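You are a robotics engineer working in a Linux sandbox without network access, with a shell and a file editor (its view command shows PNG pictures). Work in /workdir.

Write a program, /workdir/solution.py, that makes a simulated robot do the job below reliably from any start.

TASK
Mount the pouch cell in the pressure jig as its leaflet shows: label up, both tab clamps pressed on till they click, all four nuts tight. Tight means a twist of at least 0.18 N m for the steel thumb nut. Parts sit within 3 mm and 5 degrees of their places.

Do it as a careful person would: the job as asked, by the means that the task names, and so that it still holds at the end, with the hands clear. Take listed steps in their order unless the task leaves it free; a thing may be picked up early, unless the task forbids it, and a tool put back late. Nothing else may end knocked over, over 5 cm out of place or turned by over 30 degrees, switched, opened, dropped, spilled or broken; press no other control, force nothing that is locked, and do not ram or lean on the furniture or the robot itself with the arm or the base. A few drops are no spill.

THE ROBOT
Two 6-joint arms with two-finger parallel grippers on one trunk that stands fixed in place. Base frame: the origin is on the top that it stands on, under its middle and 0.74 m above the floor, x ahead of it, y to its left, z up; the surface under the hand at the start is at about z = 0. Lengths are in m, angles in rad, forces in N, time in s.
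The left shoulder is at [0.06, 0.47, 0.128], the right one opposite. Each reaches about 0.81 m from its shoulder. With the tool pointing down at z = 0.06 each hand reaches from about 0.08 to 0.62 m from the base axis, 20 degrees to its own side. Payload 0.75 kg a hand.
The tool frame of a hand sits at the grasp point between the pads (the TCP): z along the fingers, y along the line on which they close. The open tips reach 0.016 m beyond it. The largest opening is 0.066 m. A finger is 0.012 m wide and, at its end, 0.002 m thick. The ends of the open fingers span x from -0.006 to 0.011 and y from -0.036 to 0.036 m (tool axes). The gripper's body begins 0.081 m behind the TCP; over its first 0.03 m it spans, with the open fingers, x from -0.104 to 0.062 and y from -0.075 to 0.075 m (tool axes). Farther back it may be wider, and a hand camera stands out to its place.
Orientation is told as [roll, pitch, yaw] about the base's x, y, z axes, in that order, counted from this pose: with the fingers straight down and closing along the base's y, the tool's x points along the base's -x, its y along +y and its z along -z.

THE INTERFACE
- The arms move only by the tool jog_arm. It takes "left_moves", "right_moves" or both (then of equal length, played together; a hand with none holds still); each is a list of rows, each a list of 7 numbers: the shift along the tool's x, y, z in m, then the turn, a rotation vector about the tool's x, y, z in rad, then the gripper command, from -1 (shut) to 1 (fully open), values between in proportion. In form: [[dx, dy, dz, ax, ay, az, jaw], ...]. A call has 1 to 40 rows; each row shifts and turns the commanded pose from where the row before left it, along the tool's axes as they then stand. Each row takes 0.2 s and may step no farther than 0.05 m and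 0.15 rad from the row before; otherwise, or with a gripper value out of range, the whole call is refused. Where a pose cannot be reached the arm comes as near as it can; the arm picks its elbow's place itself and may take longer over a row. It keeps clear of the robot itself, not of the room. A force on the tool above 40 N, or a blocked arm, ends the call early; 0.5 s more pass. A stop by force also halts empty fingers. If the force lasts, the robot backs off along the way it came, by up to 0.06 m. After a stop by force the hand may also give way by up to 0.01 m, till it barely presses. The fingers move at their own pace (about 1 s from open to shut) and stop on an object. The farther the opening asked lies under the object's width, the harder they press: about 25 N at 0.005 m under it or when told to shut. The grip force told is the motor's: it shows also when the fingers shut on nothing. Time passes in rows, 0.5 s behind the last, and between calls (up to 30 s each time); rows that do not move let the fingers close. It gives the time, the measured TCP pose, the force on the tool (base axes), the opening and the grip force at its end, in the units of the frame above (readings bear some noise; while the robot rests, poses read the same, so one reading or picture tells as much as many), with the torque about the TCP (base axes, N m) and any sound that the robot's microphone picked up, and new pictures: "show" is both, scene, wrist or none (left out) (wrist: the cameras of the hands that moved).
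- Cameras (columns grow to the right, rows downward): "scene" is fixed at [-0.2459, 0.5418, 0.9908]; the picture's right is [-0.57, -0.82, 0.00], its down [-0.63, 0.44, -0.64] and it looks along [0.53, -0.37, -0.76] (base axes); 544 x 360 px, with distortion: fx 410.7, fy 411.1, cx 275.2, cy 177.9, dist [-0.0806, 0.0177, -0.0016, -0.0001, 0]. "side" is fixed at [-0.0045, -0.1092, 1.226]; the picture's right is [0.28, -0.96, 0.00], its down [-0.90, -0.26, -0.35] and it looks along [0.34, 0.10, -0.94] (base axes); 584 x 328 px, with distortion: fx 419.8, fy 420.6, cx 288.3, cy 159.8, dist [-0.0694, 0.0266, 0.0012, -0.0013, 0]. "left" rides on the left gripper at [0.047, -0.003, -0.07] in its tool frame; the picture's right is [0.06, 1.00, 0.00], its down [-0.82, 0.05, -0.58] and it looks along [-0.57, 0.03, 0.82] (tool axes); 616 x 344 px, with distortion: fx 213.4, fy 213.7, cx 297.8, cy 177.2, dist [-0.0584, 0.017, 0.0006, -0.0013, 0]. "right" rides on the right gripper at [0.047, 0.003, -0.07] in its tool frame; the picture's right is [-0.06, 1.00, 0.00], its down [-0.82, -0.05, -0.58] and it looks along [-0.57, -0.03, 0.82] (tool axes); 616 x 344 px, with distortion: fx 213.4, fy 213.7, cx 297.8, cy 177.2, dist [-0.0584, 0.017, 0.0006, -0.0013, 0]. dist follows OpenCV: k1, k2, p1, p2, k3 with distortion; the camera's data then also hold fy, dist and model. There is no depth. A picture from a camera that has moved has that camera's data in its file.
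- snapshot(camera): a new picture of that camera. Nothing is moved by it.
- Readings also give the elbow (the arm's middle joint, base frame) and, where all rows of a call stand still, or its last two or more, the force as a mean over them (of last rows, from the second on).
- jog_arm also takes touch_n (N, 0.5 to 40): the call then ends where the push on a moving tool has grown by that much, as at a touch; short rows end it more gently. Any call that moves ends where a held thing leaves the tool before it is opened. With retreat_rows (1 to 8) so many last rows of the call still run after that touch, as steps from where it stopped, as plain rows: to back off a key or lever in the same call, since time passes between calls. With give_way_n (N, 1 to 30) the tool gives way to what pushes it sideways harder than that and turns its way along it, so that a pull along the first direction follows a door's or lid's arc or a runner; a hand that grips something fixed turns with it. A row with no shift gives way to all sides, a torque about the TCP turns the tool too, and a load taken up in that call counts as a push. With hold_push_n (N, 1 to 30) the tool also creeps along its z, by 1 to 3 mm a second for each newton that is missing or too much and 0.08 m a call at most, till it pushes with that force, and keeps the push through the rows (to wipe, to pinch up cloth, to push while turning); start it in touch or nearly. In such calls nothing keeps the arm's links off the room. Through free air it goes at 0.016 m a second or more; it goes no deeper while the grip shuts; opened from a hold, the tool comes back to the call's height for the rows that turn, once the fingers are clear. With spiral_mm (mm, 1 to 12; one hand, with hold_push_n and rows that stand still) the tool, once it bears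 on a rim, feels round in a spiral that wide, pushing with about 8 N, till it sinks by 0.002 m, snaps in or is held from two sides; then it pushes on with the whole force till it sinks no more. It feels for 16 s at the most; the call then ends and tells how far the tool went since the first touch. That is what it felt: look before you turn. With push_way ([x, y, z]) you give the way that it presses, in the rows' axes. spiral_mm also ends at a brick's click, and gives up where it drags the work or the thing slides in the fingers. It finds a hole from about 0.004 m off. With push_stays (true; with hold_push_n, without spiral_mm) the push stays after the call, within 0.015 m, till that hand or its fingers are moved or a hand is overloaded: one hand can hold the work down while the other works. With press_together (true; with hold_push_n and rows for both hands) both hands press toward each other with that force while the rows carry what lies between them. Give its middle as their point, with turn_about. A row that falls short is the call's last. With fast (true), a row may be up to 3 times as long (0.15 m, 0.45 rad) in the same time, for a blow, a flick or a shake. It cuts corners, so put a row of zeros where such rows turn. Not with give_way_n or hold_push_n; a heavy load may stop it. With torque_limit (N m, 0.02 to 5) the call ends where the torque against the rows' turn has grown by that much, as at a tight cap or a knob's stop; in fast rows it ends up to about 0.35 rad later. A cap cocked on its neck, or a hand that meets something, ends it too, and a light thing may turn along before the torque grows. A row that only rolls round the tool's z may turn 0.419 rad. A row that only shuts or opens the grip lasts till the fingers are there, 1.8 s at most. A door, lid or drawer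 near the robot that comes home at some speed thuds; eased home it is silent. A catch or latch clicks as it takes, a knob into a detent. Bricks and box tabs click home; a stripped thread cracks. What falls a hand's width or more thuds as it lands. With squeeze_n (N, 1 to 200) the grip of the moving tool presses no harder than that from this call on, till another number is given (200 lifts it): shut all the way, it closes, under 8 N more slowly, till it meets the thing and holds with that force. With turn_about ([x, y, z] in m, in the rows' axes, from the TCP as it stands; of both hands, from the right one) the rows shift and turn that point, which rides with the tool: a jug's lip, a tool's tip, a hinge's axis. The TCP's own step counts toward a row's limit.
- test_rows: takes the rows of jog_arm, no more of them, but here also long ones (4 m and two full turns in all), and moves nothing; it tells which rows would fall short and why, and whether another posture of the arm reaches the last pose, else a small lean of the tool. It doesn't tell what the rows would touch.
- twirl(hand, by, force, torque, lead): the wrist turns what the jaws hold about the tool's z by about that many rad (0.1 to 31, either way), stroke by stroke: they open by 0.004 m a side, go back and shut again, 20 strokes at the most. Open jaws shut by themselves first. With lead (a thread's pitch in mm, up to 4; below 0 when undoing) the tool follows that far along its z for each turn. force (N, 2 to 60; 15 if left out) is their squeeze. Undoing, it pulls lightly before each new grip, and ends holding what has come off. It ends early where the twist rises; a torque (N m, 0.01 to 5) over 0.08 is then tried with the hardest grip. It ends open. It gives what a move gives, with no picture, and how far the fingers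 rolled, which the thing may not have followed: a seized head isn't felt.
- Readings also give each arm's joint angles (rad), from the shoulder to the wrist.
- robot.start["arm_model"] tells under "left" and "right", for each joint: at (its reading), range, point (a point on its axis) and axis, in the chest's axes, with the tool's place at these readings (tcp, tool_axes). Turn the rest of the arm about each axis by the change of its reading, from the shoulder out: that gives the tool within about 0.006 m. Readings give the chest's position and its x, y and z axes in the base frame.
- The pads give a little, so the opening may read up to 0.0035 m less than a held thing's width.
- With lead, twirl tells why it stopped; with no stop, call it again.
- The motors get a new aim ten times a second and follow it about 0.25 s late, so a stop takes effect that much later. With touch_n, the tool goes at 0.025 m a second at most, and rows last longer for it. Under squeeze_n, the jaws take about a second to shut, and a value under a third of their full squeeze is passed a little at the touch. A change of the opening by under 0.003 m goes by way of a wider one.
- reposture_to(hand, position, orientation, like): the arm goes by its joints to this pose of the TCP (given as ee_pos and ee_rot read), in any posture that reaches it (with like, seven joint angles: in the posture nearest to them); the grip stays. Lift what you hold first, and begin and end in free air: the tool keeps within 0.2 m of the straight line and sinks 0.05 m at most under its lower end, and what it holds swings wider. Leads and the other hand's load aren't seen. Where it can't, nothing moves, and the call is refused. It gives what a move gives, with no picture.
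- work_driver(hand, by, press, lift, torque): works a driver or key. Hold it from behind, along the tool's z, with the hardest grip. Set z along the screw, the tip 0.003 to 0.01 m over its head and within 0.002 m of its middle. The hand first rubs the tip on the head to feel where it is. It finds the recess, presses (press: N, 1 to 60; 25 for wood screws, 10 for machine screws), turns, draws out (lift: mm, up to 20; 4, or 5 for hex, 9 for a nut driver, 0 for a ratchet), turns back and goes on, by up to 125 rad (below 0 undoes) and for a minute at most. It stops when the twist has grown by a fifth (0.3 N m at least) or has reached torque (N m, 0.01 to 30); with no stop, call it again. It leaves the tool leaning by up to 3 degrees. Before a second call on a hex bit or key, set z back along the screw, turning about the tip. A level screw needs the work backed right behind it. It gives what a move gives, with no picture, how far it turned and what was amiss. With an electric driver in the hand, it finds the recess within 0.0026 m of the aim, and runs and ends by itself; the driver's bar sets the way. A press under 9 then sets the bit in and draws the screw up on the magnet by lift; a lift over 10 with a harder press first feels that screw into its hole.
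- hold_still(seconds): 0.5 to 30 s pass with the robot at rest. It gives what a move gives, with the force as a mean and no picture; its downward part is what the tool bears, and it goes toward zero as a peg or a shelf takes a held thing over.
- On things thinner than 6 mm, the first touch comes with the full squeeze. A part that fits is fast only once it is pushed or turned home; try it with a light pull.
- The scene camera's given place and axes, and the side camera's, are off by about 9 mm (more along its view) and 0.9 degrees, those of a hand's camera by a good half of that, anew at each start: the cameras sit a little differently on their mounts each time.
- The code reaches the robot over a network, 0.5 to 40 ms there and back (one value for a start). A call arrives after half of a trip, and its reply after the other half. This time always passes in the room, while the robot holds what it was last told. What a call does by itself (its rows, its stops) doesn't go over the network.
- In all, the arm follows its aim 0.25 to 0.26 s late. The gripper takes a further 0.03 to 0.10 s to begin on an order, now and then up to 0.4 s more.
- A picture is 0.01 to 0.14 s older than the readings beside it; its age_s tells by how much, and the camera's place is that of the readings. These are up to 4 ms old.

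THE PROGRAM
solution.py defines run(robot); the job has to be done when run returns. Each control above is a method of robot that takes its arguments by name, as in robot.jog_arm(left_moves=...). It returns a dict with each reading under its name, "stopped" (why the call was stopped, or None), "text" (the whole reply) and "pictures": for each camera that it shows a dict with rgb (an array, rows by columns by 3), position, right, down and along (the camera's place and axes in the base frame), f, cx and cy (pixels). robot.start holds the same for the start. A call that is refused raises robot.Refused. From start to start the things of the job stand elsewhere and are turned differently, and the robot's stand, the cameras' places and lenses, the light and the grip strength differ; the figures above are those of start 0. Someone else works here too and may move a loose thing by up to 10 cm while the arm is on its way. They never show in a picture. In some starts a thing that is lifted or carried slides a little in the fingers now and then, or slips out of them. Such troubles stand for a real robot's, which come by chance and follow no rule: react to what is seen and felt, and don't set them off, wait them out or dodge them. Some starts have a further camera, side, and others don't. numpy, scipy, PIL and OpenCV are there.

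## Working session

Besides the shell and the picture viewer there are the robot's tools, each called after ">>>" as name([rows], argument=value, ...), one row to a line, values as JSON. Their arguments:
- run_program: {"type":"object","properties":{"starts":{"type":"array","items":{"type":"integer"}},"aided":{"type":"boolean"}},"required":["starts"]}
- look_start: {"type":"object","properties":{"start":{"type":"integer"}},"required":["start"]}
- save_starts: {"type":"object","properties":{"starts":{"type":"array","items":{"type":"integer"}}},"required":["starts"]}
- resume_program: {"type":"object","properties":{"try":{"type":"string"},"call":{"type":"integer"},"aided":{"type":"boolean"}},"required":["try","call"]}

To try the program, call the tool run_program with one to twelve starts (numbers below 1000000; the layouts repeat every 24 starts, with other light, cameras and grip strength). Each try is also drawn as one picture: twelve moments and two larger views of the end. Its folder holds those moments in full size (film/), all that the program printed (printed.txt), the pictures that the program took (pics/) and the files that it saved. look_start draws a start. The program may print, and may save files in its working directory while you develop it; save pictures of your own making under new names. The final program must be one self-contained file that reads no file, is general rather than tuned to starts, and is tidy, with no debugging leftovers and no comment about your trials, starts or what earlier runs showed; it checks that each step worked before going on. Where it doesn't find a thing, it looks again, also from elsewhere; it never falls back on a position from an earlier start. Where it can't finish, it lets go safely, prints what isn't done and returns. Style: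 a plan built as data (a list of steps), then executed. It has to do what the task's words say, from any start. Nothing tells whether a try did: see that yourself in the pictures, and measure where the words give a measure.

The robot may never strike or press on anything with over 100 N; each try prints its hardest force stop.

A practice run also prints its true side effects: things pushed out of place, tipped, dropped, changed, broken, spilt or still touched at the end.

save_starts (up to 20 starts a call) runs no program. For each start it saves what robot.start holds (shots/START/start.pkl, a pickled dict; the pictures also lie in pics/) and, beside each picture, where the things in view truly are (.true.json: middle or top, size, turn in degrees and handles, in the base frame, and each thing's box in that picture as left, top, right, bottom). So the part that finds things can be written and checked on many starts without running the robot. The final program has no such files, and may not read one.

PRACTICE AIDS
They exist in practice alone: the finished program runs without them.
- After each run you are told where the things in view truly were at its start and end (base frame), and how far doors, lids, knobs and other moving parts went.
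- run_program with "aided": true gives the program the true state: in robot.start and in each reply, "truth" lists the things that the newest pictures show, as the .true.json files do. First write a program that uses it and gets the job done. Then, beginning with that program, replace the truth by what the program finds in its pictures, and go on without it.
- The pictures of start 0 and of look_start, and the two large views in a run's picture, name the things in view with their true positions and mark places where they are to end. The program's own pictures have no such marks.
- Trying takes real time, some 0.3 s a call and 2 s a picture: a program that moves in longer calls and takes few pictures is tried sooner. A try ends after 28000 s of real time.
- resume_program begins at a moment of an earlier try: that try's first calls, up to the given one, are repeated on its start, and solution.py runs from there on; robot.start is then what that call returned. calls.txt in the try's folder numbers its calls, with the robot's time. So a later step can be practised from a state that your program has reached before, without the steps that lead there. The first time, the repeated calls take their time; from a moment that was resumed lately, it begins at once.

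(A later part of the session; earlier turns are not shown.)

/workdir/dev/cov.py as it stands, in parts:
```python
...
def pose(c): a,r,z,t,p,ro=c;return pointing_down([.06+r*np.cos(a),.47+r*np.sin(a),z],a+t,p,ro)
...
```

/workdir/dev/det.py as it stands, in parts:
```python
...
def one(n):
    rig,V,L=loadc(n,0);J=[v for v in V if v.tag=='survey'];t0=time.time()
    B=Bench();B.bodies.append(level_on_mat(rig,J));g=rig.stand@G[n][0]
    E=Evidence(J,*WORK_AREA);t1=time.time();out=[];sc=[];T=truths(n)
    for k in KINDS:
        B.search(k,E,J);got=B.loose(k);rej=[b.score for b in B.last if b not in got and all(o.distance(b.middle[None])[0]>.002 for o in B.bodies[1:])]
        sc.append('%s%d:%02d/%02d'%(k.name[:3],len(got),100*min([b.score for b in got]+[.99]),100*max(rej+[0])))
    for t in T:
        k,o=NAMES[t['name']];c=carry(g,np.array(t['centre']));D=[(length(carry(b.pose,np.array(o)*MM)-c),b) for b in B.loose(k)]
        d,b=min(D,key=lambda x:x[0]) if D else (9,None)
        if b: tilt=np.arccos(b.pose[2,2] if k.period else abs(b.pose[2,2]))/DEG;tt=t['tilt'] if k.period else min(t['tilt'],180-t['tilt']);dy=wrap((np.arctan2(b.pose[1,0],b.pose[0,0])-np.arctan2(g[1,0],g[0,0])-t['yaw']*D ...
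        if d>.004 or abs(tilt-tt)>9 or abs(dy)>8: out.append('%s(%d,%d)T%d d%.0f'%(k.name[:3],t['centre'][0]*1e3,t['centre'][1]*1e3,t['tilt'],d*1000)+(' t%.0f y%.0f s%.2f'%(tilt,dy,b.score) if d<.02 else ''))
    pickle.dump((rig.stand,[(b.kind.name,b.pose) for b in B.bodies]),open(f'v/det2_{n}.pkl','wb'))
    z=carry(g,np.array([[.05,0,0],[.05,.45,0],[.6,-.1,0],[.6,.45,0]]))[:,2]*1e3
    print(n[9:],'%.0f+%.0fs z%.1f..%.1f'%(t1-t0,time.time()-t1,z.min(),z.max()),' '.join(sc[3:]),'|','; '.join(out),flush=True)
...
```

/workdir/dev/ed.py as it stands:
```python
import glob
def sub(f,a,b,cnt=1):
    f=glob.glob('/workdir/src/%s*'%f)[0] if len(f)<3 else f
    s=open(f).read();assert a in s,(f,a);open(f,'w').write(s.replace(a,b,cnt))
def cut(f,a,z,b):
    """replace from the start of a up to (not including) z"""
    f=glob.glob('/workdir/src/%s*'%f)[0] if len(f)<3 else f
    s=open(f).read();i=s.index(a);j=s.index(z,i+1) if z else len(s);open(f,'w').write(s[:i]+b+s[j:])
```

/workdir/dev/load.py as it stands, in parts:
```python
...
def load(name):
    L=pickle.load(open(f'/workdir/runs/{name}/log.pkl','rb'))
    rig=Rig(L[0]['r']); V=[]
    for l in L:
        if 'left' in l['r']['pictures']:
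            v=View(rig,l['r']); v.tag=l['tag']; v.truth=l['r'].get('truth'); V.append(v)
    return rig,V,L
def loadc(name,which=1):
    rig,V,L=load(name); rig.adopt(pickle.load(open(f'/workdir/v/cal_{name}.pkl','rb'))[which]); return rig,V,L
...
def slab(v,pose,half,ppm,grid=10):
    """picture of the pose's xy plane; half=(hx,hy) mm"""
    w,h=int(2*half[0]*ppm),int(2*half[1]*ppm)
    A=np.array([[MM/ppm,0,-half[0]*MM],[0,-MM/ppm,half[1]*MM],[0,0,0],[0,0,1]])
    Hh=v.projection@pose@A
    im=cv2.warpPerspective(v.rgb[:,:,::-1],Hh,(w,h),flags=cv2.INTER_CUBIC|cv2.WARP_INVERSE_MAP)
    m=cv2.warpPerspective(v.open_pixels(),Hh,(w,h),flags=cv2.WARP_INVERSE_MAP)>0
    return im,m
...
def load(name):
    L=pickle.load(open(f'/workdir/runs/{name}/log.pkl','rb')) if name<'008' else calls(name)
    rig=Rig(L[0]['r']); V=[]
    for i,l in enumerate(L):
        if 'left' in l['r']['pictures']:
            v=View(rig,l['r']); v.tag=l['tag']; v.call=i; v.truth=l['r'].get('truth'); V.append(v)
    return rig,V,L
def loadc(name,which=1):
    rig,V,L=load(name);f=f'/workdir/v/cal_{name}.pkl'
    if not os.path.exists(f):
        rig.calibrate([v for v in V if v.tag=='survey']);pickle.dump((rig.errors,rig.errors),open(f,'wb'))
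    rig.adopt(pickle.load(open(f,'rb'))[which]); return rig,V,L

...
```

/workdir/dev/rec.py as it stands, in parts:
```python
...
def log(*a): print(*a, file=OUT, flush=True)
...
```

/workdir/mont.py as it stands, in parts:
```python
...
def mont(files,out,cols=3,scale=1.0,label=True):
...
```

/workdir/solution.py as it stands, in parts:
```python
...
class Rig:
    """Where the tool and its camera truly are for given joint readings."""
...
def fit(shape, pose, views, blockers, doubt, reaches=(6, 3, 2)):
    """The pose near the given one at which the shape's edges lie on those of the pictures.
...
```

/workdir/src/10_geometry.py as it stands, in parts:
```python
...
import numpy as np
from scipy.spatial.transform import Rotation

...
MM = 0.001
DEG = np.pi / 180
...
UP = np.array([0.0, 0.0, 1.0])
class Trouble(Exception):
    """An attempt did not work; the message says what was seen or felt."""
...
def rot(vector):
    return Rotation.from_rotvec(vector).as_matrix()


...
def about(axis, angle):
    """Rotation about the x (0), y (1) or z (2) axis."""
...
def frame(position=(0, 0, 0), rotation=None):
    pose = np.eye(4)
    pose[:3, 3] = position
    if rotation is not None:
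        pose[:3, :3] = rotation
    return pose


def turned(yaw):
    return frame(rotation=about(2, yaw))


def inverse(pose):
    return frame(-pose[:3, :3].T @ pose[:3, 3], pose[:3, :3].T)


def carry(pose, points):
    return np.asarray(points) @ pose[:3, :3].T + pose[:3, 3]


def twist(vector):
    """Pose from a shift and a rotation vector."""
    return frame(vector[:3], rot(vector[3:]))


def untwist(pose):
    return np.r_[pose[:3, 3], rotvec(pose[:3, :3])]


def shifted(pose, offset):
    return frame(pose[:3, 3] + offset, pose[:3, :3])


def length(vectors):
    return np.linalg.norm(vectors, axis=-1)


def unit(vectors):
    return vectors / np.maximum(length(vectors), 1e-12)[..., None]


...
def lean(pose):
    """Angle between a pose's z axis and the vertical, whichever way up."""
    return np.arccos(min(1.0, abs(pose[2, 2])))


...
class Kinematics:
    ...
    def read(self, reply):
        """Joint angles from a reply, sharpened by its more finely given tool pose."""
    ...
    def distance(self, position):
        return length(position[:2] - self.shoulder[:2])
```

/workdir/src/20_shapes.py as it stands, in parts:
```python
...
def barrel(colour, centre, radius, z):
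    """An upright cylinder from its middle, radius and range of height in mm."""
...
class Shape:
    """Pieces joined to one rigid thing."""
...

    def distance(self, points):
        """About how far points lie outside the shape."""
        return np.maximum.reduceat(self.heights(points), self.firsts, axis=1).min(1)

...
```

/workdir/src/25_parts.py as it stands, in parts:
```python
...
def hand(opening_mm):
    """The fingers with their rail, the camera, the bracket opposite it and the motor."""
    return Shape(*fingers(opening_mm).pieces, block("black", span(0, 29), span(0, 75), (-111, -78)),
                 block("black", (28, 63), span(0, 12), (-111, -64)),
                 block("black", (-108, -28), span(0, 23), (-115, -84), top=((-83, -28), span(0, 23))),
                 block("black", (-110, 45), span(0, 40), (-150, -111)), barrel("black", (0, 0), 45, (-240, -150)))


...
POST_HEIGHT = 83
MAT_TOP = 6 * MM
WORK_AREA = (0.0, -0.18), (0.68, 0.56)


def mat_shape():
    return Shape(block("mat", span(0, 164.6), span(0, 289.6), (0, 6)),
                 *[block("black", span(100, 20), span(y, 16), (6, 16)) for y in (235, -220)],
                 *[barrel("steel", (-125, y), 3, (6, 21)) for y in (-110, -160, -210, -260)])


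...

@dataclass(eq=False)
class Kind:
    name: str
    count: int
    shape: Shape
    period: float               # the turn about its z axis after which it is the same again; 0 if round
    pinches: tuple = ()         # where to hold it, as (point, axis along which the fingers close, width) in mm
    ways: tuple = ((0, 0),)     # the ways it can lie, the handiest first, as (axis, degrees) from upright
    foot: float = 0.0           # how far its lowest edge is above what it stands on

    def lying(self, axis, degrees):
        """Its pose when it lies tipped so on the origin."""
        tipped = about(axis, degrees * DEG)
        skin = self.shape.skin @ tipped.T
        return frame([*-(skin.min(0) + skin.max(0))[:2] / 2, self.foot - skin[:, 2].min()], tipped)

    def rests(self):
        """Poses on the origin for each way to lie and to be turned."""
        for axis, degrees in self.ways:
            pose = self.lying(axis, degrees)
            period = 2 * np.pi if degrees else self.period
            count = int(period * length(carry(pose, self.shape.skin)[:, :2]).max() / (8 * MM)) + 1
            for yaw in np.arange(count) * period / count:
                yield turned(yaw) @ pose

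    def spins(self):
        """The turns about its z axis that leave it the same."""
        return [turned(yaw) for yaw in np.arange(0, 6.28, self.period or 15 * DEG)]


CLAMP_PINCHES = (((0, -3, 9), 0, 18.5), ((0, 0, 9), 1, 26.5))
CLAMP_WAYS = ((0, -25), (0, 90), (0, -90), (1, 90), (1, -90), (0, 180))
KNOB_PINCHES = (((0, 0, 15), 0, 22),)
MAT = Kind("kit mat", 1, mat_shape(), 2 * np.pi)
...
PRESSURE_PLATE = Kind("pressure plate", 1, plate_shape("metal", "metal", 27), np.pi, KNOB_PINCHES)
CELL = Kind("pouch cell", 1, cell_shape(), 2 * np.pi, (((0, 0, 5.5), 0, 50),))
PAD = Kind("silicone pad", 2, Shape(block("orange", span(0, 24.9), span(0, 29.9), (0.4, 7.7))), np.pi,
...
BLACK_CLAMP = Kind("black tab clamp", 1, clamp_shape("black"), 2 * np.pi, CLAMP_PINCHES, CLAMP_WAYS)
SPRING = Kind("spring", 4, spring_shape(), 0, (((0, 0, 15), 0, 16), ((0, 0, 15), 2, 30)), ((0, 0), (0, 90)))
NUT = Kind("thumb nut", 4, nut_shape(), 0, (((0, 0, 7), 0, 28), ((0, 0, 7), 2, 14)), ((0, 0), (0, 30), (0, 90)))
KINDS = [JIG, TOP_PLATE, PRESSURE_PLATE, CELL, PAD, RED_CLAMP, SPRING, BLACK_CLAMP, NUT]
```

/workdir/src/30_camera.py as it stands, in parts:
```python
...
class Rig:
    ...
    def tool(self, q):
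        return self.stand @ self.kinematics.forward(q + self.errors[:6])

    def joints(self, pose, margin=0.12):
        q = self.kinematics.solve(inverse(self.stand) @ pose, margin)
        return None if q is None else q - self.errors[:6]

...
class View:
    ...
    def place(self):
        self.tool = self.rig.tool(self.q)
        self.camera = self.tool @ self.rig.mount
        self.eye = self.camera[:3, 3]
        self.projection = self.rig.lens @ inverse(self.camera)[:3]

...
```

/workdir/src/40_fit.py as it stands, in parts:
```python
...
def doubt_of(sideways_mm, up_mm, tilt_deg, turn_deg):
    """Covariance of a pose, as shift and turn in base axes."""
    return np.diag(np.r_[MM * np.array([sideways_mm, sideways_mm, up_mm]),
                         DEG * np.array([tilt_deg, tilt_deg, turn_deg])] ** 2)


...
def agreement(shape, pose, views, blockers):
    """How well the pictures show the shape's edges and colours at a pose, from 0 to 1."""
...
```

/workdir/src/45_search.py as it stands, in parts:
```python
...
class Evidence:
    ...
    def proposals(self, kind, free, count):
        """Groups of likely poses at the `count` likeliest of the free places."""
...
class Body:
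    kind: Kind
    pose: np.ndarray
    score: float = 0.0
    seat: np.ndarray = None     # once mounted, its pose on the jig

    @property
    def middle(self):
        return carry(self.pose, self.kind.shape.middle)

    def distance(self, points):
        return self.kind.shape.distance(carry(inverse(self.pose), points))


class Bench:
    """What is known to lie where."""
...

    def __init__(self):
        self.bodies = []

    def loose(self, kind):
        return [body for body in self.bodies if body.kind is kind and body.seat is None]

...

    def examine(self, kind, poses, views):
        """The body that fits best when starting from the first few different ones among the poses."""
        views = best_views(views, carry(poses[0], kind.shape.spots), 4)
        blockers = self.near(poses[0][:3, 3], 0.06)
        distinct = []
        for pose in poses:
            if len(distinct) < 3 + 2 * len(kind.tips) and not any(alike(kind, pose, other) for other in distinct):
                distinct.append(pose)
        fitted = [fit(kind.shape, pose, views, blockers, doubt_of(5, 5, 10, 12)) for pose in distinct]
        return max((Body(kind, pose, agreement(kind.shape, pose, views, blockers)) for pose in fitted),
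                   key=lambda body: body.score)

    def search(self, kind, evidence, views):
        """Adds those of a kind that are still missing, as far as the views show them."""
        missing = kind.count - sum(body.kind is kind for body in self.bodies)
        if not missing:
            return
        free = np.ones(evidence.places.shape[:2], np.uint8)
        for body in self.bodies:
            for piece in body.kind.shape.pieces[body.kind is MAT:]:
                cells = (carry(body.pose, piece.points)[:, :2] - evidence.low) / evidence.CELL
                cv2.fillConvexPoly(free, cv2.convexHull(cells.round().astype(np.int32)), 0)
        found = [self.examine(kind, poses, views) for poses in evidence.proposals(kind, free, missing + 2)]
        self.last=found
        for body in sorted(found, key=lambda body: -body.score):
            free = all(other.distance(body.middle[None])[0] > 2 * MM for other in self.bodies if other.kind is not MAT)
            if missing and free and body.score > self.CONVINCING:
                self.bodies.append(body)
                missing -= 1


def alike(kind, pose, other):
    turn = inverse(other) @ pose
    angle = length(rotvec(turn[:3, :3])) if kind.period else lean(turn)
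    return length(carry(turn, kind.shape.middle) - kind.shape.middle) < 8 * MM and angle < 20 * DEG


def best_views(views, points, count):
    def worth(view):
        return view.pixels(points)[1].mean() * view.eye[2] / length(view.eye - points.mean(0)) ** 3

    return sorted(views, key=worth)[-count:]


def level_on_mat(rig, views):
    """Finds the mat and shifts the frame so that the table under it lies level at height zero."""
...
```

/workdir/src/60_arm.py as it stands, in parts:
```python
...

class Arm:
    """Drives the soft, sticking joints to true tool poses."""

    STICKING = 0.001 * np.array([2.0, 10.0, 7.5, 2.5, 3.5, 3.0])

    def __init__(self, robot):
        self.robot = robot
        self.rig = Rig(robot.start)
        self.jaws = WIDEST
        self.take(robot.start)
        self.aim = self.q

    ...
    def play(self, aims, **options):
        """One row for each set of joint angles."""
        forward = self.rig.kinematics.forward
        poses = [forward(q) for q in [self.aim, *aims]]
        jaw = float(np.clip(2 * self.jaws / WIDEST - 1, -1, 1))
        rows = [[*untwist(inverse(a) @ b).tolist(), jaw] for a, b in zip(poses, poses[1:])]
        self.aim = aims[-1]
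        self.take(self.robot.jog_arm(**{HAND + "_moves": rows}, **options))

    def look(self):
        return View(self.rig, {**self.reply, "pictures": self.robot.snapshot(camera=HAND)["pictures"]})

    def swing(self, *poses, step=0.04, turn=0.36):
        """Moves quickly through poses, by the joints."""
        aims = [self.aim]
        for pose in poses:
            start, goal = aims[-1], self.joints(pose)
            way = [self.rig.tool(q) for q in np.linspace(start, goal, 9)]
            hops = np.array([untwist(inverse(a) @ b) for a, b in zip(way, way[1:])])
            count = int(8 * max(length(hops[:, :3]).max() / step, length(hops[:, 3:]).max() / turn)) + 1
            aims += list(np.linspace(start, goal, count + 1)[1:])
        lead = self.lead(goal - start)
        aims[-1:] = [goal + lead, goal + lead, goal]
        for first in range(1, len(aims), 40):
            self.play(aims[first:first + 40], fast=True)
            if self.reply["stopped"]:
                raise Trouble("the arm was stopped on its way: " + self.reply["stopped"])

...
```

View /workdir/v/a.png

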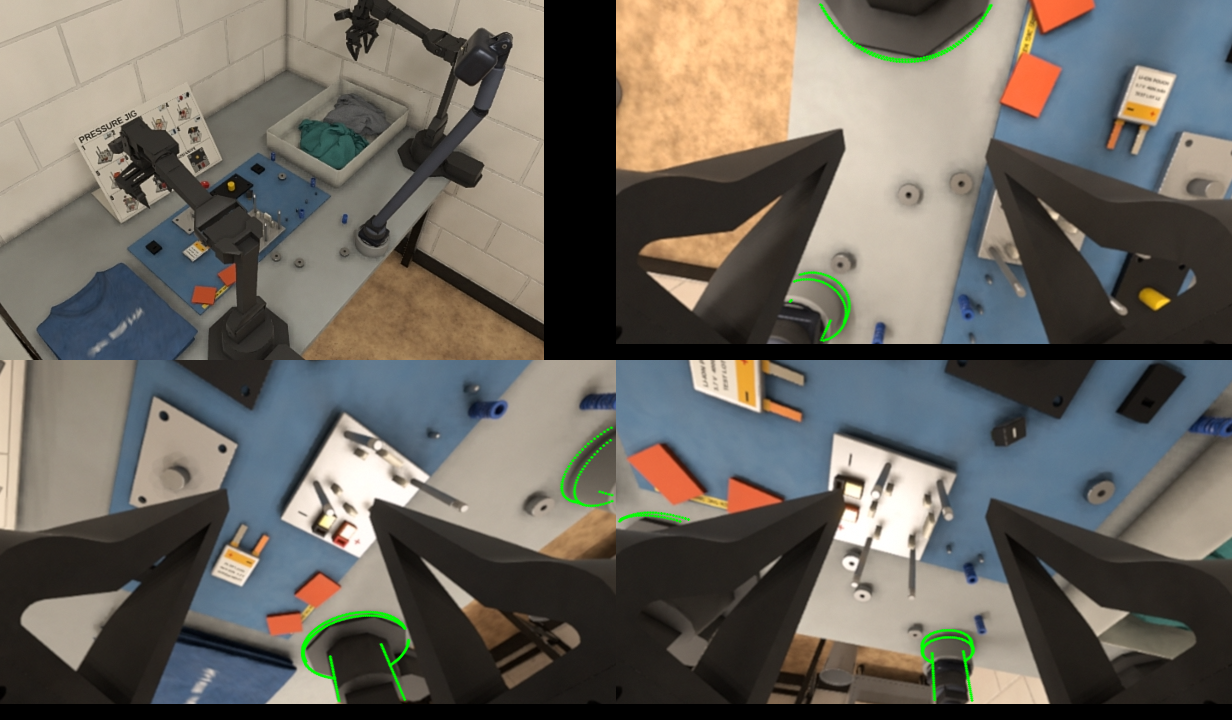

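```bash
cd /workdir && cat > src/50_plan.py <<'E'


# ---------------------------------------------------------------- choosing grips

WIDEST = 0.066
STEEPEST = 56 * DEG
LIFT = 0.04


@dataclass
class Grip:
    hold: np.ndarray        # the tool's pose in the part's frame
    width: float
    gape: float             # the opening with which the fingers come down
    end: np.ndarray         # the part's pose where it is let go
    cost: float


@functools.cache
def holds(kind):
    """All ways to hold a kind: the tool poses in its frame, the widths, and which come straight from above."""
    poses, widths = [], []
    for pinch in kind.pinches:
        square = about(2, np.pi / 2 * (pinch.axis == 0)) @ about(0, np.pi / 2 * (pinch.axis == 2))
        spins = kind.spins() if not kind.period and pinch.axis != 2 else [np.eye(4)]
        flips = [0] if len(spins) > 1 else [0, np.pi]
        for spin, flip, pitch in itertools.product(spins, flips, np.arange(0, 360, 5) * DEG):
            poses.append(spin @ frame(MM * np.array(pinch.point), square @ about(1, pitch) @ about(2, flip))
                         @ frame((-pinch.ahead * MM, 0, -PINCH_DEPTH)))
            widths.append(pinch.width * MM)
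    poses = np.array(poses)
    return poses, np.array(widths), poses[:, 2, 2] < -0.999


class Planner:
    """Weighs tool poses by reach, slant and room round the hand."""

    def __init__(self, rig, bench, part):
        self.rig, self.part, self.mat = rig, part, bench.mat.pose
        skins = np.vstack([body.skin for body in bench.bodies if body is not part])
        self.obstacles = skins[skins[:, 2] > MAT_TOP + 0.5 * MM]
        on_mat = carry(inverse(self.mat), part.skin)
        self.fence = np.maximum(MAT_HALF + MM * np.array([28, 38]),
                                [on_mat[:, 0].max() + 15 * MM, np.abs(on_mat[:, 1]).max() + 3 * MM])

    def floor(self, points):
        return MAT_TOP * (np.abs(carry(inverse(self.mat), points)[..., :2]) < MAT_HALF + MM).all(-1)

    def room(self, tool, gape):
        """How near the hand comes to things, to the table, or to what may stand beyond the mat."""
        shape = hand(round(gape / MM))
        points = carry(tool, shape.points)
        height = points[:, 2] - self.floor(points)
        if height.min() < 0.5 * MM:
            return -np.inf
        x, y, z = carry(inverse(self.mat), points).T
        inside = np.minimum(self.fence[0] - x, self.fence[1] - np.abs(y)) + 0.58 * np.maximum(z - 0.07, 0)
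        near = self.obstacles[length((self.obstacles - tool[:3, 3])[:, :2]) < 0.1 + 1.5 * self.obstacles[:, 2]]
        return min(inside.min(), height[shape.points[:, 2] < -0.05].min(),
                   shape.distance(carry(inverse(tool), near)).min() if len(near) else 1)

    def strain(self, tool):
        """The cost of a pose for the arm alone; it has to be reached from above."""
        q = self.rig.joints(tool)
        if q is None or self.rig.joints(shifted(tool, LIFT * UP)) is None:
            return np.inf
        return ((lean(tool) / (30 * DEG)) ** 2 + (tool[2, 1] / 0.25) ** 2 + 0.15 * q[5] ** 2 + 0.3 * q[3] ** 2
                + 0.6 * (q[2] < 0.65))

    def cost(self, tool, gape):
        strain = self.strain(tool)
        return strain + crowding(self.room(tool, gape)) if strain < np.inf else strain

    def choose(self, ends, straight):
        """The best grip with which the part can be taken and brought to one of the (pose, cost) ends."""
        poses, widths, from_above = holds(self.part.kind)
        tools = self.part.pose @ poses
        usable = (tools[:, 2, 2] < -np.cos(STEEPEST)) & (np.abs(tools[:, 2, 1]) < 0.5) & (from_above | (not straight))
        best = Grip(None, 0.0, 0.0, None, 40.0)
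        for strain, i in sorted((self.strain(tools[i]), i) for i in np.flatnonzero(usable)):
            options = [(cost + self.strain(end @ poses[i]), end) for end, cost in ends
                       if strain + cost < best.cost and (end @ poses[i])[2, 2] < -np.cos(STEEPEST)]
            options = sorted(options, key=first)[:6]
            if not options or strain + options[0][0] >= best.cost:
                continue
            taking, gape = min((cost + crowding(self.room(tools[i], widths[i] + slack)), widths[i] + slack)
                               for slack, cost in ((15 * MM, 0), (10 * MM, 0.3), (6 * MM, 1)))
            for cost, end in options:
                if strain + taking + cost < best.cost:
                    cost += strain + taking + crowding(self.room(end @ poses[i], widths[i] + 4 * MM))
                    if cost < best.cost:
                        best = Grip(poses[i], widths[i], gape, end, cost)
        return best if best.width else None

    def free_spot(self):
        """A level place within easy reach, far from all things and near the part."""
        grid = np.array([[x, y, 0] for x in np.arange(0.1, 0.5, 0.01) for y in np.arange(0, 0.48, 0.01)])
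        gap = cKDTree(self.obstacles[:, :2]).query(grid[:, :2])[0]
        tall = cKDTree(self.obstacles[self.obstacles[:, 2] > 0.05, :2]).query(grid[:, :2])[0]
        edge = np.abs((np.abs(carry(inverse(self.mat), grid)[:, :2]) - MAT_HALF).max(1))
        reach = self.rig.kinematics.distance(grid)
        worth = np.minimum(gap, 0.06) + 0.5 * np.minimum(tall, 0.12) - 0.06 * length(grid - self.part.middle)
        spot = grid[np.argmax(worth - (edge < 0.028) - (reach > 0.5) - (reach < 0.22))]
        return spot + self.floor(spot) * UP


def crowding(room):
    return 5 * np.exp(-max(room, -0.1) / (2.5 * MM)) + 0.5 * np.exp(-max(room, 0) / (10 * MM))


def first(pair):
    return pair[0]
E
python - <<'E'
import sys;sys.path.insert(0,'/workdir/dev')
from ed import *
sub('10','from scipy.spatial.transform','from scipy.spatial import cKDTree\nfrom scipy.spatial.transform')
sub('10','return length(position[:2] - self.shoulder[:2])','return length((position - self.shoulder)[..., :2])')
sub('10','def length(vectors):','''def between(start, goal, share):
    """The pose a share of the way along the straight line from one pose to another."""
    return start @ twist(share * untwist(inverse(start) @ goal))


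def length(vectors):''')
sub('25','@dataclass(eq=False)\nclass Kind','''@dataclass
class Pinch:
    """Where the fingers close on a part, in mm."""
    point: tuple
    axis: int               # the part's axis along which they close
    width: float
    ahead: float = 3.5      # where the point comes on the tool's x axis


@dataclass(eq=False)
class Kind''')
sub('25','pinches: tuple = ()         # where to hold it, as (point, axis along which the fingers close, width) in mm','pinches: tuple = ()')
sub('25','(((0, -3, 9), 0, 18.5), ((0, 0, 9), 1, 26.5))','(Pinch((0, -4, 9), 0, 18.5), Pinch((0, 0, 9), 1, 26.5))')
sub('25','(((0, 0, 15), 0, 22),)','(Pinch((0, 0, 15), 0, 22),)')
sub('25','(((0, 0, 5.5), 0, 50),)','FLAT_PINCHES',2)
sub('25','KNOB_PINCHES = ','FLAT_PINCHES = (Pinch((0, 0, 5.5), 0, 50, ahead=0.5),)\nKNOB_PINCHES = ')
sub('25','(((0, 0, 15), 0, 16), ((0, 0, 15), 2, 30)), ','(Pinch((0, 0, 15), 0, 16), Pinch((0, 0, 15), 2, 30)),\n              ')
sub('25','(((0, 0, 7), 0, 28), ((0, 0, 7), 2, 14)), ','(Pinch((0, 0, 7), 0, 28, ahead=0), Pinch((0, 0, 7), 2, 14)),\n           ')
sub('25','MAT_TOP = 6 * MM\n','MAT_TOP = 6 * MM\nMAT_HALF = np.array([165, 290]) * MM\nPINCH_DEPTH = 11.5 * MM\n')
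sub('25','def mat_shape():','''def robot_shape(shoulder):
    """The foot of the arm and the camera pole."""
    return Shape(barrel("black", shoulder[:2] / MM, 112, (0, 10)), barrel("black", shoulder[:2] / MM, 58, (0, 180)),
                 barrel("black", (0, 0), 52, (0, 40)), barrel("black", (0, 0), 36, (0, 250)))


def mat_shape():''')
sub('45','''    def distance(self, points):''','''    @property
    def skin(self):
        return carry(self.pose, self.kind.shape.skin)

    def distance(self, points):''')
sub('45','''    def __init__(self):
        self.bodies = []
''','''    def __init__(self, mat, shoulder):
        self.mat = mat
        self.bodies = [mat, Body(Kind("robot", 1, robot_shape(shoulder), 2 * np.pi), np.eye(4))]
''')
sub('45','Body(kind, pose, agreement','Body(kind, kind.righted(pose), agreement')
sub('25','''    def spins(self):''','''    def righted(self, pose):
        """The same pose; for a round kind, told with its z axis upward and its x axis level."""
        if self.period:
            return pose
        axis = pose[:3, 2] * (1 if pose[2, 2] > 0 else -1)
        level = unit(np.cross(axis + 1e-9, UP))
        return (frame(carry(pose, self.shape.middle), np.c_[level, np.cross(axis, level), axis])
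                @ frame(-self.shape.middle))

    def spins(self):''')
sub('dev/det.py','B=Bench();B.bodies.append(level_on_mat(rig,J))','B=Bench(level_on_mat(rig,J),rig.kinematics.shoulder)')
E
cat > dev/pl.py <<'E'
from det import *
KN={k.name:k for k in KINDS+[MAT]}
def scene(n):
    L=pickle.load(open(f'shots/{int(n[9:])%24}/start.pkl','rb'));rig=Rig(L);st,D=pickle.load(open(f'v/det2_{n}.pkl','rb'));rig.stand=st
    B=Bench(Body(MAT,D[0][1]),rig.kinematics.shoulder);B.bodies+=[Body(KN[a],KN[a].righted(P)) for a,P in D[1:] if a in KN];return rig,B
SE={PAD:(0,0,0),CELL:(0,0,8),RED_CLAMP:(16,-68.5,14),BLACK_CLAMP:(-16,-68.5,14),PRESSURE_PLATE:(0,0,26),SPRING:(50,30,34),TOP_PLATE:(0,0,64),NUT:(50,30,82)}
def one(n):
    rig,B=scene(n);jig=B.loose(JIG)[0];o=[];t0=time.time()
    for b in B.bodies:
        if b.kind not in SE: continue
        p=Planner(rig,B,b);g=p.choose([(jig.pose@frame(np.array(SE[b.kind])*MM)@s,0) for s in b.kind.spins()],True)
        s='%s%s'%(b.kind.name[:2],'%.0f'%g.cost if g else '-')
        if not g or g.cost>7:
            sp=p.free_spot();g=p.choose([(frame(sp)@turned(y)@b.kind.lying(*w),8*(i>0)) for i,w in enumerate(b.kind.ways) for y in np.arange(12)*np.pi/6],False)
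            s+='(%.0f,%.0f>%.0f%s)'%(g.cost,lean(b.pose@g.hold)/DEG,lean(g.end@g.hold)/DEG,'L' if lean(g.end)>.6 else '') if g else '(NONE)'
        o.append(s)
    print(n[9:],'%.0fs'%(time.time()-t0),*o,flush=True)
if __name__=='__main__':
    import multiprocessing as mp
    with mp.Pool(2) as p: p.map(one,[n for n in G if (len(sys.argv)<2 or n[9:] in sys.argv[1:])],1)
E
OMP_NUM_THREADS=1 python dev/pl.py
```

```text
1 3s to0 pr1 po-(1,0>0) si7 si-(NONE) re-(0,1>0) sp-(3,24>25) sp1 sp1 sp-(1,19>20) bl2 th0 th0 th0 th-(5,40>35)
13 4s to0 pr1 po8(1,0>0) si7 si7 re-(1,5>5) sp1 sp1 sp1 sp1 bl-(6,44>45) th0 th0 th-(3,26>25) th-(NONE)
14 3s to0 pr1 po6 si6 si7 re-(NONE) sp1 sp-(0,9>10) sp1 sp-(NONE) bl-(NONE) th0 th-(3,30>25) th-(1,17>15) th2
16 2s to0 pr1 po6 si6 si7(1,0>0) re2 sp1 sp1 sp-(1,14>15) sp-(NONE) th1 th0 th2
20 2s to0 pr1 po-(0,2>0) si6 si8(2,5>5) re2 sp-(1,20>20) sp1 sp-(2,19>20) sp-(8,48>50) bl3 th0 th1 th4 th-(4,34>35)
2 3s to0 pr1 po7(1,1>0) si6 si7 re3 sp1 sp1 sp2 sp1 bl2 th-(0,8>5) th0 th-(NONE) th32(1,16>20)
21 2s to0 pr1 po8(1,1>0) si8(2,0>0) si7 re6 sp1 sp1 sp1 sp-(6,40>50) th-(1,8>5) th-(2,22>20) th0 th-(3,27>25)
22 2s to0 pr1 po7(1,2>5) si7(0,4>5) si7 re2 sp1 sp-(0,9>10) sp-(NONE) sp10(1,15>15) bl-(0,2>0) th-(2,18>15) th0 th-(4,34>30) th2
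3 2s to0 pr1 po7 si7 si6 re-(8,28>27) sp1 sp-(1,13>15) sp1 sp-(3,36>35) bl-(0,2>0) th-(0,8>5) th1 th3 th0
4 3s to0 pr1 po6 si6 si6 re3 sp1 sp1 sp-(0,9>10) sp-(0,9>10) bl-(18,45>45L) th0 th1 th0 th11(1,17>15)
5 4s to0 pr1 po7(0,1>0) si9(2,10>10) si6 re-(3,6>5) sp1 sp2 sp1 sp-(1,20>20) bl-(8,2>0) th0 th1 th0 th-(6,45>40)
6 3s to0 pr1 po7 si7(1,8>0) si7 re-(10,38>38) sp1 sp-(NONE) sp1 sp-(3,35>35) th0 th-(1,13>10) th0 th0
24 3s to0 pr1 po7(0,0>0) si9(2,0>0) si6 re3 sp1 sp1 sp-(1,19>20) sp1 bl3 th0 th-(4,32>30) th0 th2
31 5s to0 pr1 po7 si11(2,5>5) si7 re22(1,3>0) sp1 sp1 sp1 sp-(0,9>10) th0 th1 th1 th8(1,9>10)
32 3s to0 pr1 po6 si7 si7 re4 sp1 sp1 sp1 sp-(7,44>45) bl2 th0 th0 th-(4,32>30) th0
33 2s to0 pr1 po8(1,1>0) si-(6,11>10) si6 re2 sp1 sp-(6,39>50) sp-(6,39>50) sp-(4,38>40) bl1 th0 th0 th5 th-(2,22>20)
34 2s to0 pr1 po6 si7 si7 re2 sp1 sp2 sp-(1,14>15) sp-(NONE) bl3 th0 th0 th1 th0
35 2s to0 pr1 po7 si7(1,1>0) si15(9,7>5) re3 sp1 sp-(0,9>10) sp-(0,9>10) sp1 bl-(6,16>27) th0 th0 th-(4,33>30) th-(4,28>25)
36 2s to0 pr1 po7(1,7>5) si7 si7 re2 sp1 sp-(0,4>5) sp-(1,19>20) sp-(5,38>40) bl2 th0 th-(1,8>5) th4 th0
39 3s to0 pr1 po6 si-(NONE) si7 re-(0,2>0) sp1 sp1 sp1 sp-(0,9>10) bl-(9,25>5) th-(0,10>5) th-(3,28>25) th0 th0
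41 2s to0 pr1 po6 si7(1,9>5) si-(NONE) re2 sp1 sp1 sp-(1,19>20) sp-(NONE) th0 th0 th0 th1
42 3s to0 pr6 po7 si7 si7 re2 sp1 sp1 sp6 sp1 bl-(1,2>0) th0 th-(0,13>10) th1 th1
43 3s to0 pr1 po7 si6 si6 re-(0,1>0) sp1 sp1 sp1 sp1 bl-(10,35>32) th1 th-(2,22>20) th1 th0
47 4s to0 pr1 po7 si6 si-(NONE) re-(10,17>15L) sp1 sp1 sp1 sp2 bl2 th1 th3 th0 th0
```

```bash
cd /workdir && cat > dev/pl2.py <<'E'
from pl import *
ims=[]
for n in G:
    rig,B=scene(n);jig=B.loose(JIG)[0];V=None
    for b in B.bodies:
        if b.kind not in SE: continue
        p=Planner(rig,B,b);sp=p.free_spot();g=p.choose([(frame(sp)@turned(y)@b.kind.lying(*w),8*(i>0)) for i,w in enumerate(b.kind.ways) for y in np.arange(12)*np.pi/6],False)
        if not g or g.cost>8.5:
            if V is None: r,V,L=loadc(n,0);r.stand=rig.stand;[v.place() for v in V]
            v=best_views(V,b.skin,1)[0];im,m=slab(v,frame(b.middle),(62,62),2);im=im.copy()
            cv2.putText(im,'%s %s T%.0f z%.1f'%(n[9:],'%.0f'%g.cost if g else 'NONE',lean(b.pose)/DEG,b.skin[:,2].min()*1e3),(2,14),0,.5,(0,255,255));cv2.putText(im,'%.0f,%.0f r%.0f'%(*b.middle[:2]*1e3,rig.kinematics.distance(b.middle)*1e3),(2,240),0,.5,(0,255,255));ims.append(im)
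mont(ims,'v/a.png',6)
E
OMP_NUM_THREADS=1 python dev/pl2.py
```

```text
(no output)
```

View /workdir/v/a.png

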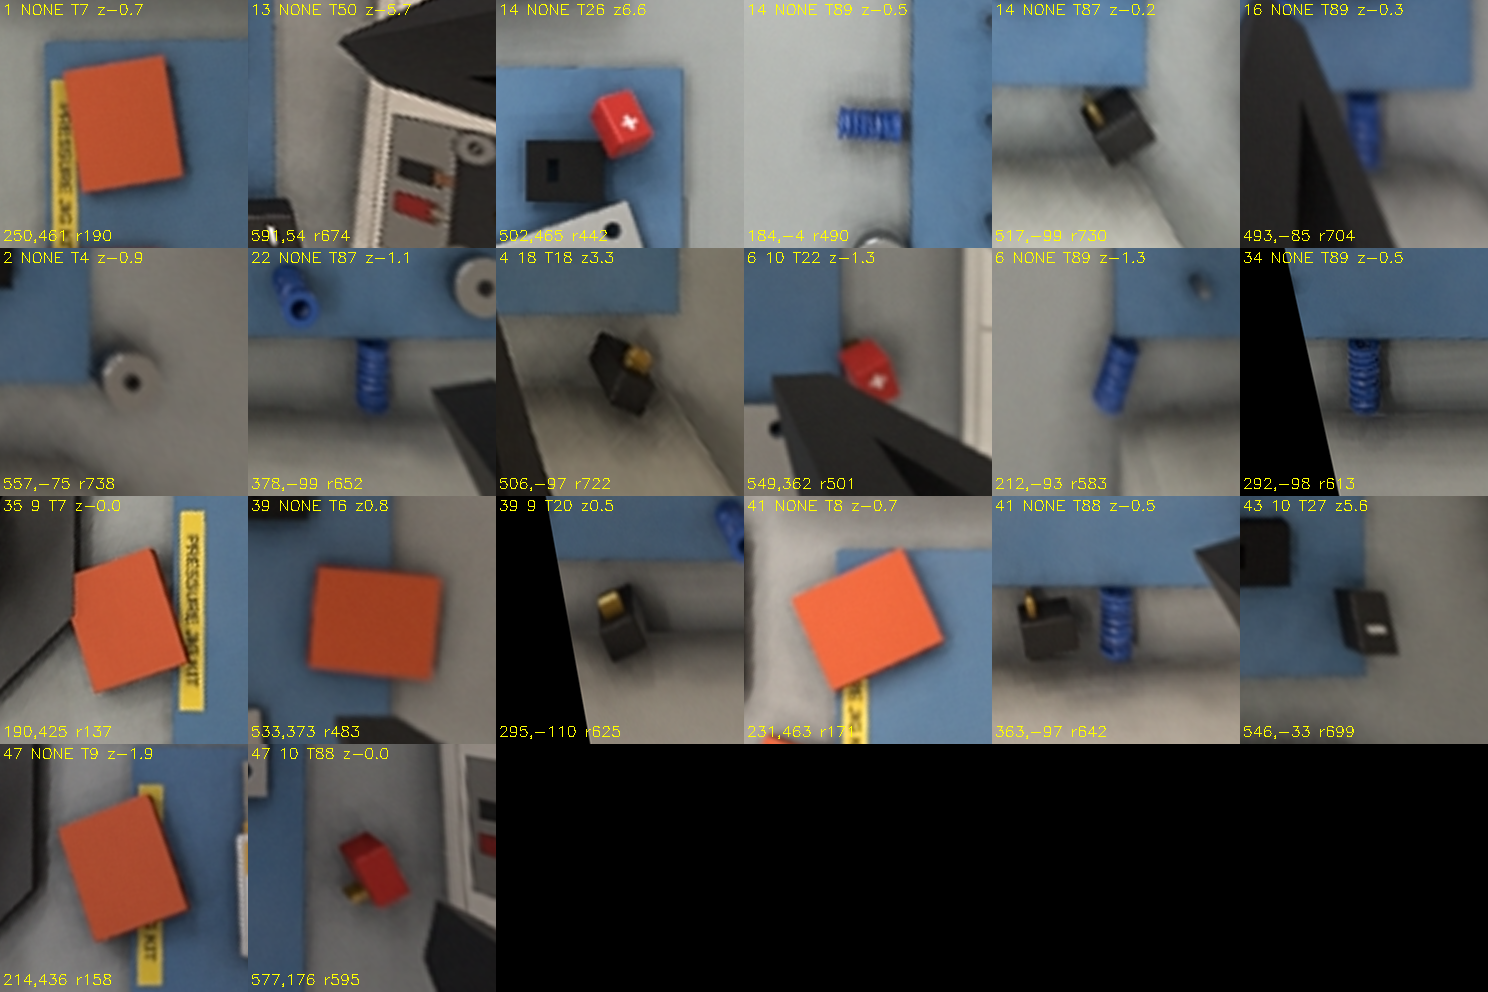

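```bash
cd /workdir && python - <<'E'
import sys;sys.path.insert(0,'/workdir/dev')
from ed import *
cut('45','    def examine(','    def search(','''    def floor(self, points):
        """The height of the table or the mat under points."""
        return MAT_TOP * (np.abs(carry(inverse(self.mat.pose), points)[..., :2]) < MAT_HALF).all(-1)

    def hover(self, kind, pose):
        """How far a part at this pose is above what it should rest on."""
        skin = carry(pose, kind.shape.skin)
        return (skin[:, 2] - self.floor(skin + 1.5 * MM * np.sign(skin - self.mat.middle))).min() - kind.foot

    def laid_flat(self, kind, pose):
        """The nearest pose in which the part lies in one of its usual ways."""
        ups = [pose[:3, :3] @ kind.lying(*way)[2, :3] for way in kind.ways]
        middle = carry(pose, kind.shape.middle)
        pose = frame(middle, rot(np.cross(max(ups, key=lambda up: up[2]), UP))) @ shifted(pose, -middle)
        return shifted(pose, -self.hover(kind, pose) * UP)

    def examine(self, kind, poses, views, but=None):
        """The resting body that fits best when starting from the first few different ones among the poses."""
        blockers = self.near(poses[0][:3, 3], 0.06, but)
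        distinct, found = [], []
        for pose in poses:
            pose = shifted(pose, -self.hover(kind, pose) * UP)
            if len(distinct) < 1 + 2 * len(kind.ways) and not any(alike(kind, pose, other) for other in distinct):
                distinct.append(pose)
        for pose in distinct:
            free = kind.righted(fit(kind.shape, pose, views, blockers, doubt_of(5, 2.5, 8, 12)))
            flat = fit(kind.shape, self.laid_flat(kind, free), views, blockers, doubt_of(3, 0.3, 0.4, 8), (3, 2))
            for fitted, credit in ((free, 0.93), (flat, 1.0)):
                credit /= 1 + (self.hover(kind, fitted) / (5 * MM)) ** 2
                found.append(Body(kind, kind.righted(fitted), credit * agreement(kind.shape, fitted, views, blockers)))
        return max(found, key=lambda body: body.score)

''')
sub('45','found = [self.examine(kind, poses, views) for poses in evidence.proposals(kind, free, missing + 2)]','''found = [self.examine(kind, poses, best_views(views, carry(poses[0], kind.shape.spots), 4))
                 for poses in evidence.proposals(kind, free, missing + 2)]''')
sub('25','    def lying(self','    @functools.cache\n    def lying(self')
sub('50','self.rig, self.part, self.mat = rig, part, bench.mat.pose','self.rig, self.part, self.mat, self.floor = rig, part, bench.mat.pose, bench.floor')
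cut('50','    def floor(self','    def room','')
sub('50','height = points[:, 2] - self.floor(points)','height = points[:, 2] - self.floor(points - MM * np.sign(points - self.mat[:3, 3]))')
cut('50','        best = Grip(None','    def free_spot','''        best, least = None, 40.0
        for strain, i in sorted((self.strain(tools[i]), i) for i in np.flatnonzero(usable)):
            options = [(cost + self.strain(end @ poses[i]), end) for end, cost in ends
                       if strain + cost < least and (end @ poses[i])[2, 2] < -np.cos(STEEPEST)]
            options = sorted(options, key=first)[:6]
            if not options or strain + options[0][0] >= least:
                continue
            taking, tool, gape = self.approach(tools[i], widths[i], -tools[i][:3, 2] if straight else UP)
            hold = inverse(self.part.pose) @ tool
            for cost, end in options:
                cost += strain + taking
                if cost < least and (cost := cost + crowding(self.room(end @ hold, widths[i] + 4 * MM))) < least:
                    best, least = Grip(hold, widths[i], gape, end, strain + taking), cost
        return best

    def approach(self, tool, width, upward):
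        """The cost, pose and opening for a pinch; where room is short it is taken higher and opened less."""
        best = (np.inf, tool, width)
        for (rise, shallow), (slack, narrow) in itertools.product(((0, 0), (1.6, 0.7), (3.2, 2.5)),
                                                                  ((15, 0), (10, 0.3), (6, 1))):
            if shallow + narrow < best[0]:
                raised, gape = shifted(tool, rise * MM * upward), width + slack * MM
                best = min(best, (shallow + narrow + crowding(self.room(raised, gape)), raised, gape), key=first)
        return best

''')
sub('50','''    cost: float
''','''    cost: float             # how awkward it is to take the part so
''')
sub('25','(Pinch((0, -4, 9), 0, 18.5), Pinch((0, 0, 9), 1, 26.5))','(Pinch((0, -3, 10), 0, 18.5), Pinch((0, 3, 10), 0, 18.5), Pinch((0, 0, 10), 1, 26.5))')
cut('60','WIDEST = 0.066','class Arm','')
cut('60','    def swing(',None,'''    def way(self, *poses, step=0.04, turn=0.36):
        """Joint angles that lead through the poses in even steps."""
        aims = [self.aim]
        for pose in poses:
            start, goal = aims[-1], self.joints(pose)
            tools = [self.rig.tool(q) for q in np.linspace(start, goal, 9)]
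            hops = np.array([untwist(inverse(a) @ b) for a, b in zip(tools, tools[1:])])
            count = int(8 * max(length(hops[:, :3]).max() / step, length(hops[:, 3:]).max() / turn)) + 1
            aims += list(np.linspace(start, goal, count + 1)[1:])
        return aims

    def swing(self, way):
        """Moves quickly along a way through free air."""
        leading = way[-1] + self.lead(way[-1] - way[-2])
        aims = [*way[1:-1], leading, leading, way[-1]]
        for i in range(0, len(aims), 40):
            self.play(aims[i:i + 40], fast=True)

    def lead(self, change):
        """How far the aim must lead each joint to make it move by that change."""
        return np.where(change > 0, *self.sticking) * np.clip(change / 0.001, -1, 1)

    def glide(self, goal, step=10 * MM, free=True):
        """Moves along a straight line; in free air it learns from the outcome how much the joints stick."""
        start, move = self.q, untwist(inverse(self.tool) @ goal)
        count = int(max(length(move[:3]) / step, length(move[3:]) / 0.1)) + 1
        way = [start] + [self.joints(between(self.tool, goal, (i + 1) / count)) for i in range(count)]
        aims = [b + self.lead(count * (b - a)) for a, b in zip(way, way[1:])]
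        self.play([*aims, aims[-1], way[-1]])
        change = count * (way[-1] - way[-2])
        GL.append((start,way[-1],self.q,aims[-1]-way[-1],count,free,self.reply['t'])) #DBG
        if free:
            self.sticking += np.array([change > 0.001, -1 * (change < -0.001)]) * 0.5 * (way[-1] - self.q)
            self.sticking = np.clip(self.sticking, 0.3 * self.STICKING, 2 * self.STICKING)

    def miss(self, goal, point=(0, 0, PINCH_DEPTH)):
        """How far a point that rides with the tool is from where the goal would put it."""
        return carry(self.tool, point) - carry(goal, point)

    def settle(self, goal, within=0.4 * MM, point=(0, 0, PINCH_DEPTH)):
        """Closes in on a pose until the point is true to it sideways."""
        for _ in range(8):
            askew = length(untwist(inverse(self.tool) @ goal)[3:])
            if length(np.r_[self.miss(goal, point) * [1, 1, 0.5], 0.04 * askew]) < within:
                break
            self.glide(goal)
        log('   settle',_,self.miss(goal,point)/MM,round(askew*1000,1)) #DBG

    def open(self, opening, **options):
        """Brings the fingers to an opening, or onto what is between them."""
        self.jaws = opening
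        for _ in range(4):
            before = self.opening
            self.play([self.aim] * 3, **options)
            if abs(self.opening - opening) < 0.7 * MM or (abs(self.opening - before) < 0.3 * MM and _):
                break
''')
sub('60','''        self.jaws = WIDEST
''','''        self.jaws = WIDEST
        self.sticking = np.array([self.STICKING, self.STICKING])
''')
sub('60','''**options))

''','''**options))
        if self.reply["stopped"]:
            raise Trouble("the arm was stopped: " + self.reply["stopped"])

''')
E
OMP_NUM_THREADS=1 python dev/det.py | cut -d' ' -f1,2,4- ;  OMP_NUM_THREADS=1 python dev/pl.py | grep -o '^[0-9]* \|..-(NONE)' | tr -d '\n'
```

```text
1 4+18s pou1:58/03 sil2:51/00 red1:41/02 spr4:50/04 bla1:39/09 thu4:47/23 | 
13 4+19s pou1:63/00 sil2:55/00 red1:51/00 spr4:59/05 bla1:42/13 thu4:23/22 | thu(308,-85)T37 d178
14 4+19s pou1:28/03 sil2:65/00 red1:37/02 spr4:38/05 bla1:55/12 thu4:53/25 | 
16 4+23s pou1:49/00 sil2:52/00 red1:31/01 spr4:30/13 bla0:99/05 thu3:57/17 | bla(440,-83)T41 d9000; thu(548,4)T26 d275
2 4+18s pou1:58/00 sil2:57/00 red1:29/03 spr4:53/05 bla1:35/06 thu4:30/20 | 
20 7+21s pou1:46/00 sil2:61/00 red1:40/02 spr4:55/04 bla1:49/09 thu4:47/18 | red(386,209)T25 d4 t17 y-178 s0.40; thu(549,-34)T7 d6 t0 y0 s0.47
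21 4+17s pou1:55/00 sil2:50/00 red1:31/02 spr4:30/03 bla1:30/04 thu4:55/22 | 
22 4+14s pou1:38/00 sil2:49/00 red1:27/01 spr4:43/04 bla1:47/06 thu4:20/18 | thu(549,-77)T25 d56
3 3+18s pou1:55/03 sil2:44/00 red1:28/01 spr4:35/04 bla1:32/07 thu4:54/17 | 
4 4+17s pou1:55/00 sil2:59/00 red1:38/03 spr4:54/05 bla1:24/08 thu4:47/23 | bla(507,-99)T90 d6 t162 y0 s0.25
5 3+17s pou1:49/00 sil2:46/00 red1:31/05 spr4:44/04 bla1:24/05 thu4:43/20 | bla(192,115)T90 d1 t180 y0 s0.24
6 3+19s pou1:47/04 sil2:44/00 red1:28/01 spr4:41/04 bla0:99/04 thu4:58/17 | bla(633,-31)T25 d9000
24 4+21s pou1:60/00 sil2:67/00 red1:33/02 spr4:57/07 bla1:52/09 thu4:60/24 | 
31 3+18s pou1:51/00 sil2:47/00 red1:27/03 spr4:48/03 bla0:99/07 thu4:56/13 | bla(397,-90)T25 d9000
32 4+19s pou1:56/00 sil2:58/00 red1:36/02 spr4:51/00 bla1:29/09 thu4:60/20 | 
33 4+18s pou1:64/00 sil2:53/00 red1:30/04 spr4:47/18 bla1:47/06 thu4:61/21 | 
34 4+15s pou1:56/03 sil2:54/00 red1:42/02 spr4:47/05 bla1:45/08 thu4:71/26 | 
35 3+17s pou1:55/00 sil2:61/00 red1:48/02 spr4:50/06 bla1:31/09 thu4:58/31 | 
36 3+20s pou1:58/00 sil2:61/00 red1:32/02 spr4:50/05 bla1:45/08 thu4:68/24 | 
39 4+22s pou1:51/00 sil2:46/00 red1:26/04 spr4:47/05 bla1:28/04 thu4:54/20 | bla(294,-101)T90 d4 t160 y0 s0.29
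41 5+19s pou1:56/00 sil2:49/00 red1:34/02 spr4:40/04 bla0:99/07 thu4:48/17 | bla(324,-93)T90 d9000
42 5+21s pou1:53/04 sil2:54/00 red1:45/04 spr4:60/04 bla1:34/07 thu4:67/27 | 
43 4+19s pou1:52/00 sil2:52/00 red1:43/05 spr4:48/04 bla1:39/06 thu4:66/19 | 
47 4+19s pou1:50/00 sil2:51/00 red1:51/02 spr4:52/07 bla1:32/05 thu4:68/18 | 
1 13 16 sp-(NONE)14 re-(NONE)sp-(NONE)2 21 bl-(NONE)20 22 sp-(NONE)4 3 5 6 sp-(NONE)24 32 31 33 34 sp-(NONE)35 36 39 41 sp-(NONE)42 43 47 
```

```bash
cd /workdir && python - <<'E'
import sys;sys.path.insert(0,'/workdir/dev')
from ed import *
sub('50','''    def free_spot(self):''','''    def stopovers(self):
        """(pose, cost) for each way to set the part down so that it can be taken better."""
        kind, spot = self.part.kind, frame(self.free_spot())
        return [(spot @ turned(yaw) @ kind.lying(axis, degrees + flip), 8 * (rank > 0))
                for rank, (axis, degrees) in enumerate(kind.ways)
                for flip in ((0,) if kind.period else (0, 180)) for yaw in np.arange(0, 360, 30) * DEG]

    def free_spot(self):''')
import re
for f in ('dev/pl.py','dev/pl2.py'):
    s=open(f).read();s=re.sub(r'sp=p.free_spot\(\);g=p.choose\(.*,False\)','g=p.choose(p.stopovers(),False)',s);open(f,'w').write(s)
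E
OMP_NUM_THREADS=1 python dev/pl.py | sed 's/ ..[0-5]\b//g; s/ ..-([0-5],[^)]*)//g'
cat > /tmp/t.py <<'E'
from pl import *
for n,k in(('007_start14',RED_CLAMP),('007_start21',BLACK_CLAMP)):
  rig,B=scene(n);b=B.loose(k)[0];p=Planner(rig,B,b);poses,w,fa=holds(k);T=b.pose@poses;print(b.pose[:3]*100)
  for i in np.flatnonzero((T[:,2,2]<-.55)&(abs(T[:,2,1])<.5))[::7]:
    s=p.strain(T[i])
    if s<99: print(i,w[i],'%.0f s%.1f room %.1f'%(lean(T[i])/DEG,s,p.room(shifted(T[i],.003*UP),w[i]+.006)*1e3),end=' | ')
E
PYTHONPATH=dev python /tmp/t.py
```

```text
1 4s
13 4s
16 2s
14 3s re-(NONE)
2 3s th-(8,45>45) th31(1,16>20)
21 2s bl-(NONE)
22 2s sp6
20 6s th8(1,15>15)
4 2s bl-(11,41>40)
3 5s th15(1,15>15)
5 4s
6 3s re-(7,38>38)
24 2s
32 2s
33 2s si-(6,11>10) th6
31 5s th21(1,15>15)
35 2s si9(9,6>5) bl-(6,29>29)
34 3s
36 1s
41 2s
39 2s
42 3s bl38(1,0>0)
43 3s
47 3sTraceback (most recent call last):
  File "/tmp/t.py", line 1, in <module>
    from pl import *
  File "/workdir/dev/pl.py", line 1, in <module>
    from det import *
  File "/workdir/dev/det.py", line 1, in <module>
    from load import *
  File "/workdir/dev/load.py", line 4, in <module>
    exec(compile(open(_f).read(),_f,'exec'),globals())
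    ~~~~^^^^^^^^^^^^^^^^^^^^^^^^^^^^^^^^^^^^^^^^^^^^^^
  File "/workdir/src/10_geometry.py", line 5, in <module>
    import cv2
ModuleNotFoundError: No module named 'cv2'
```

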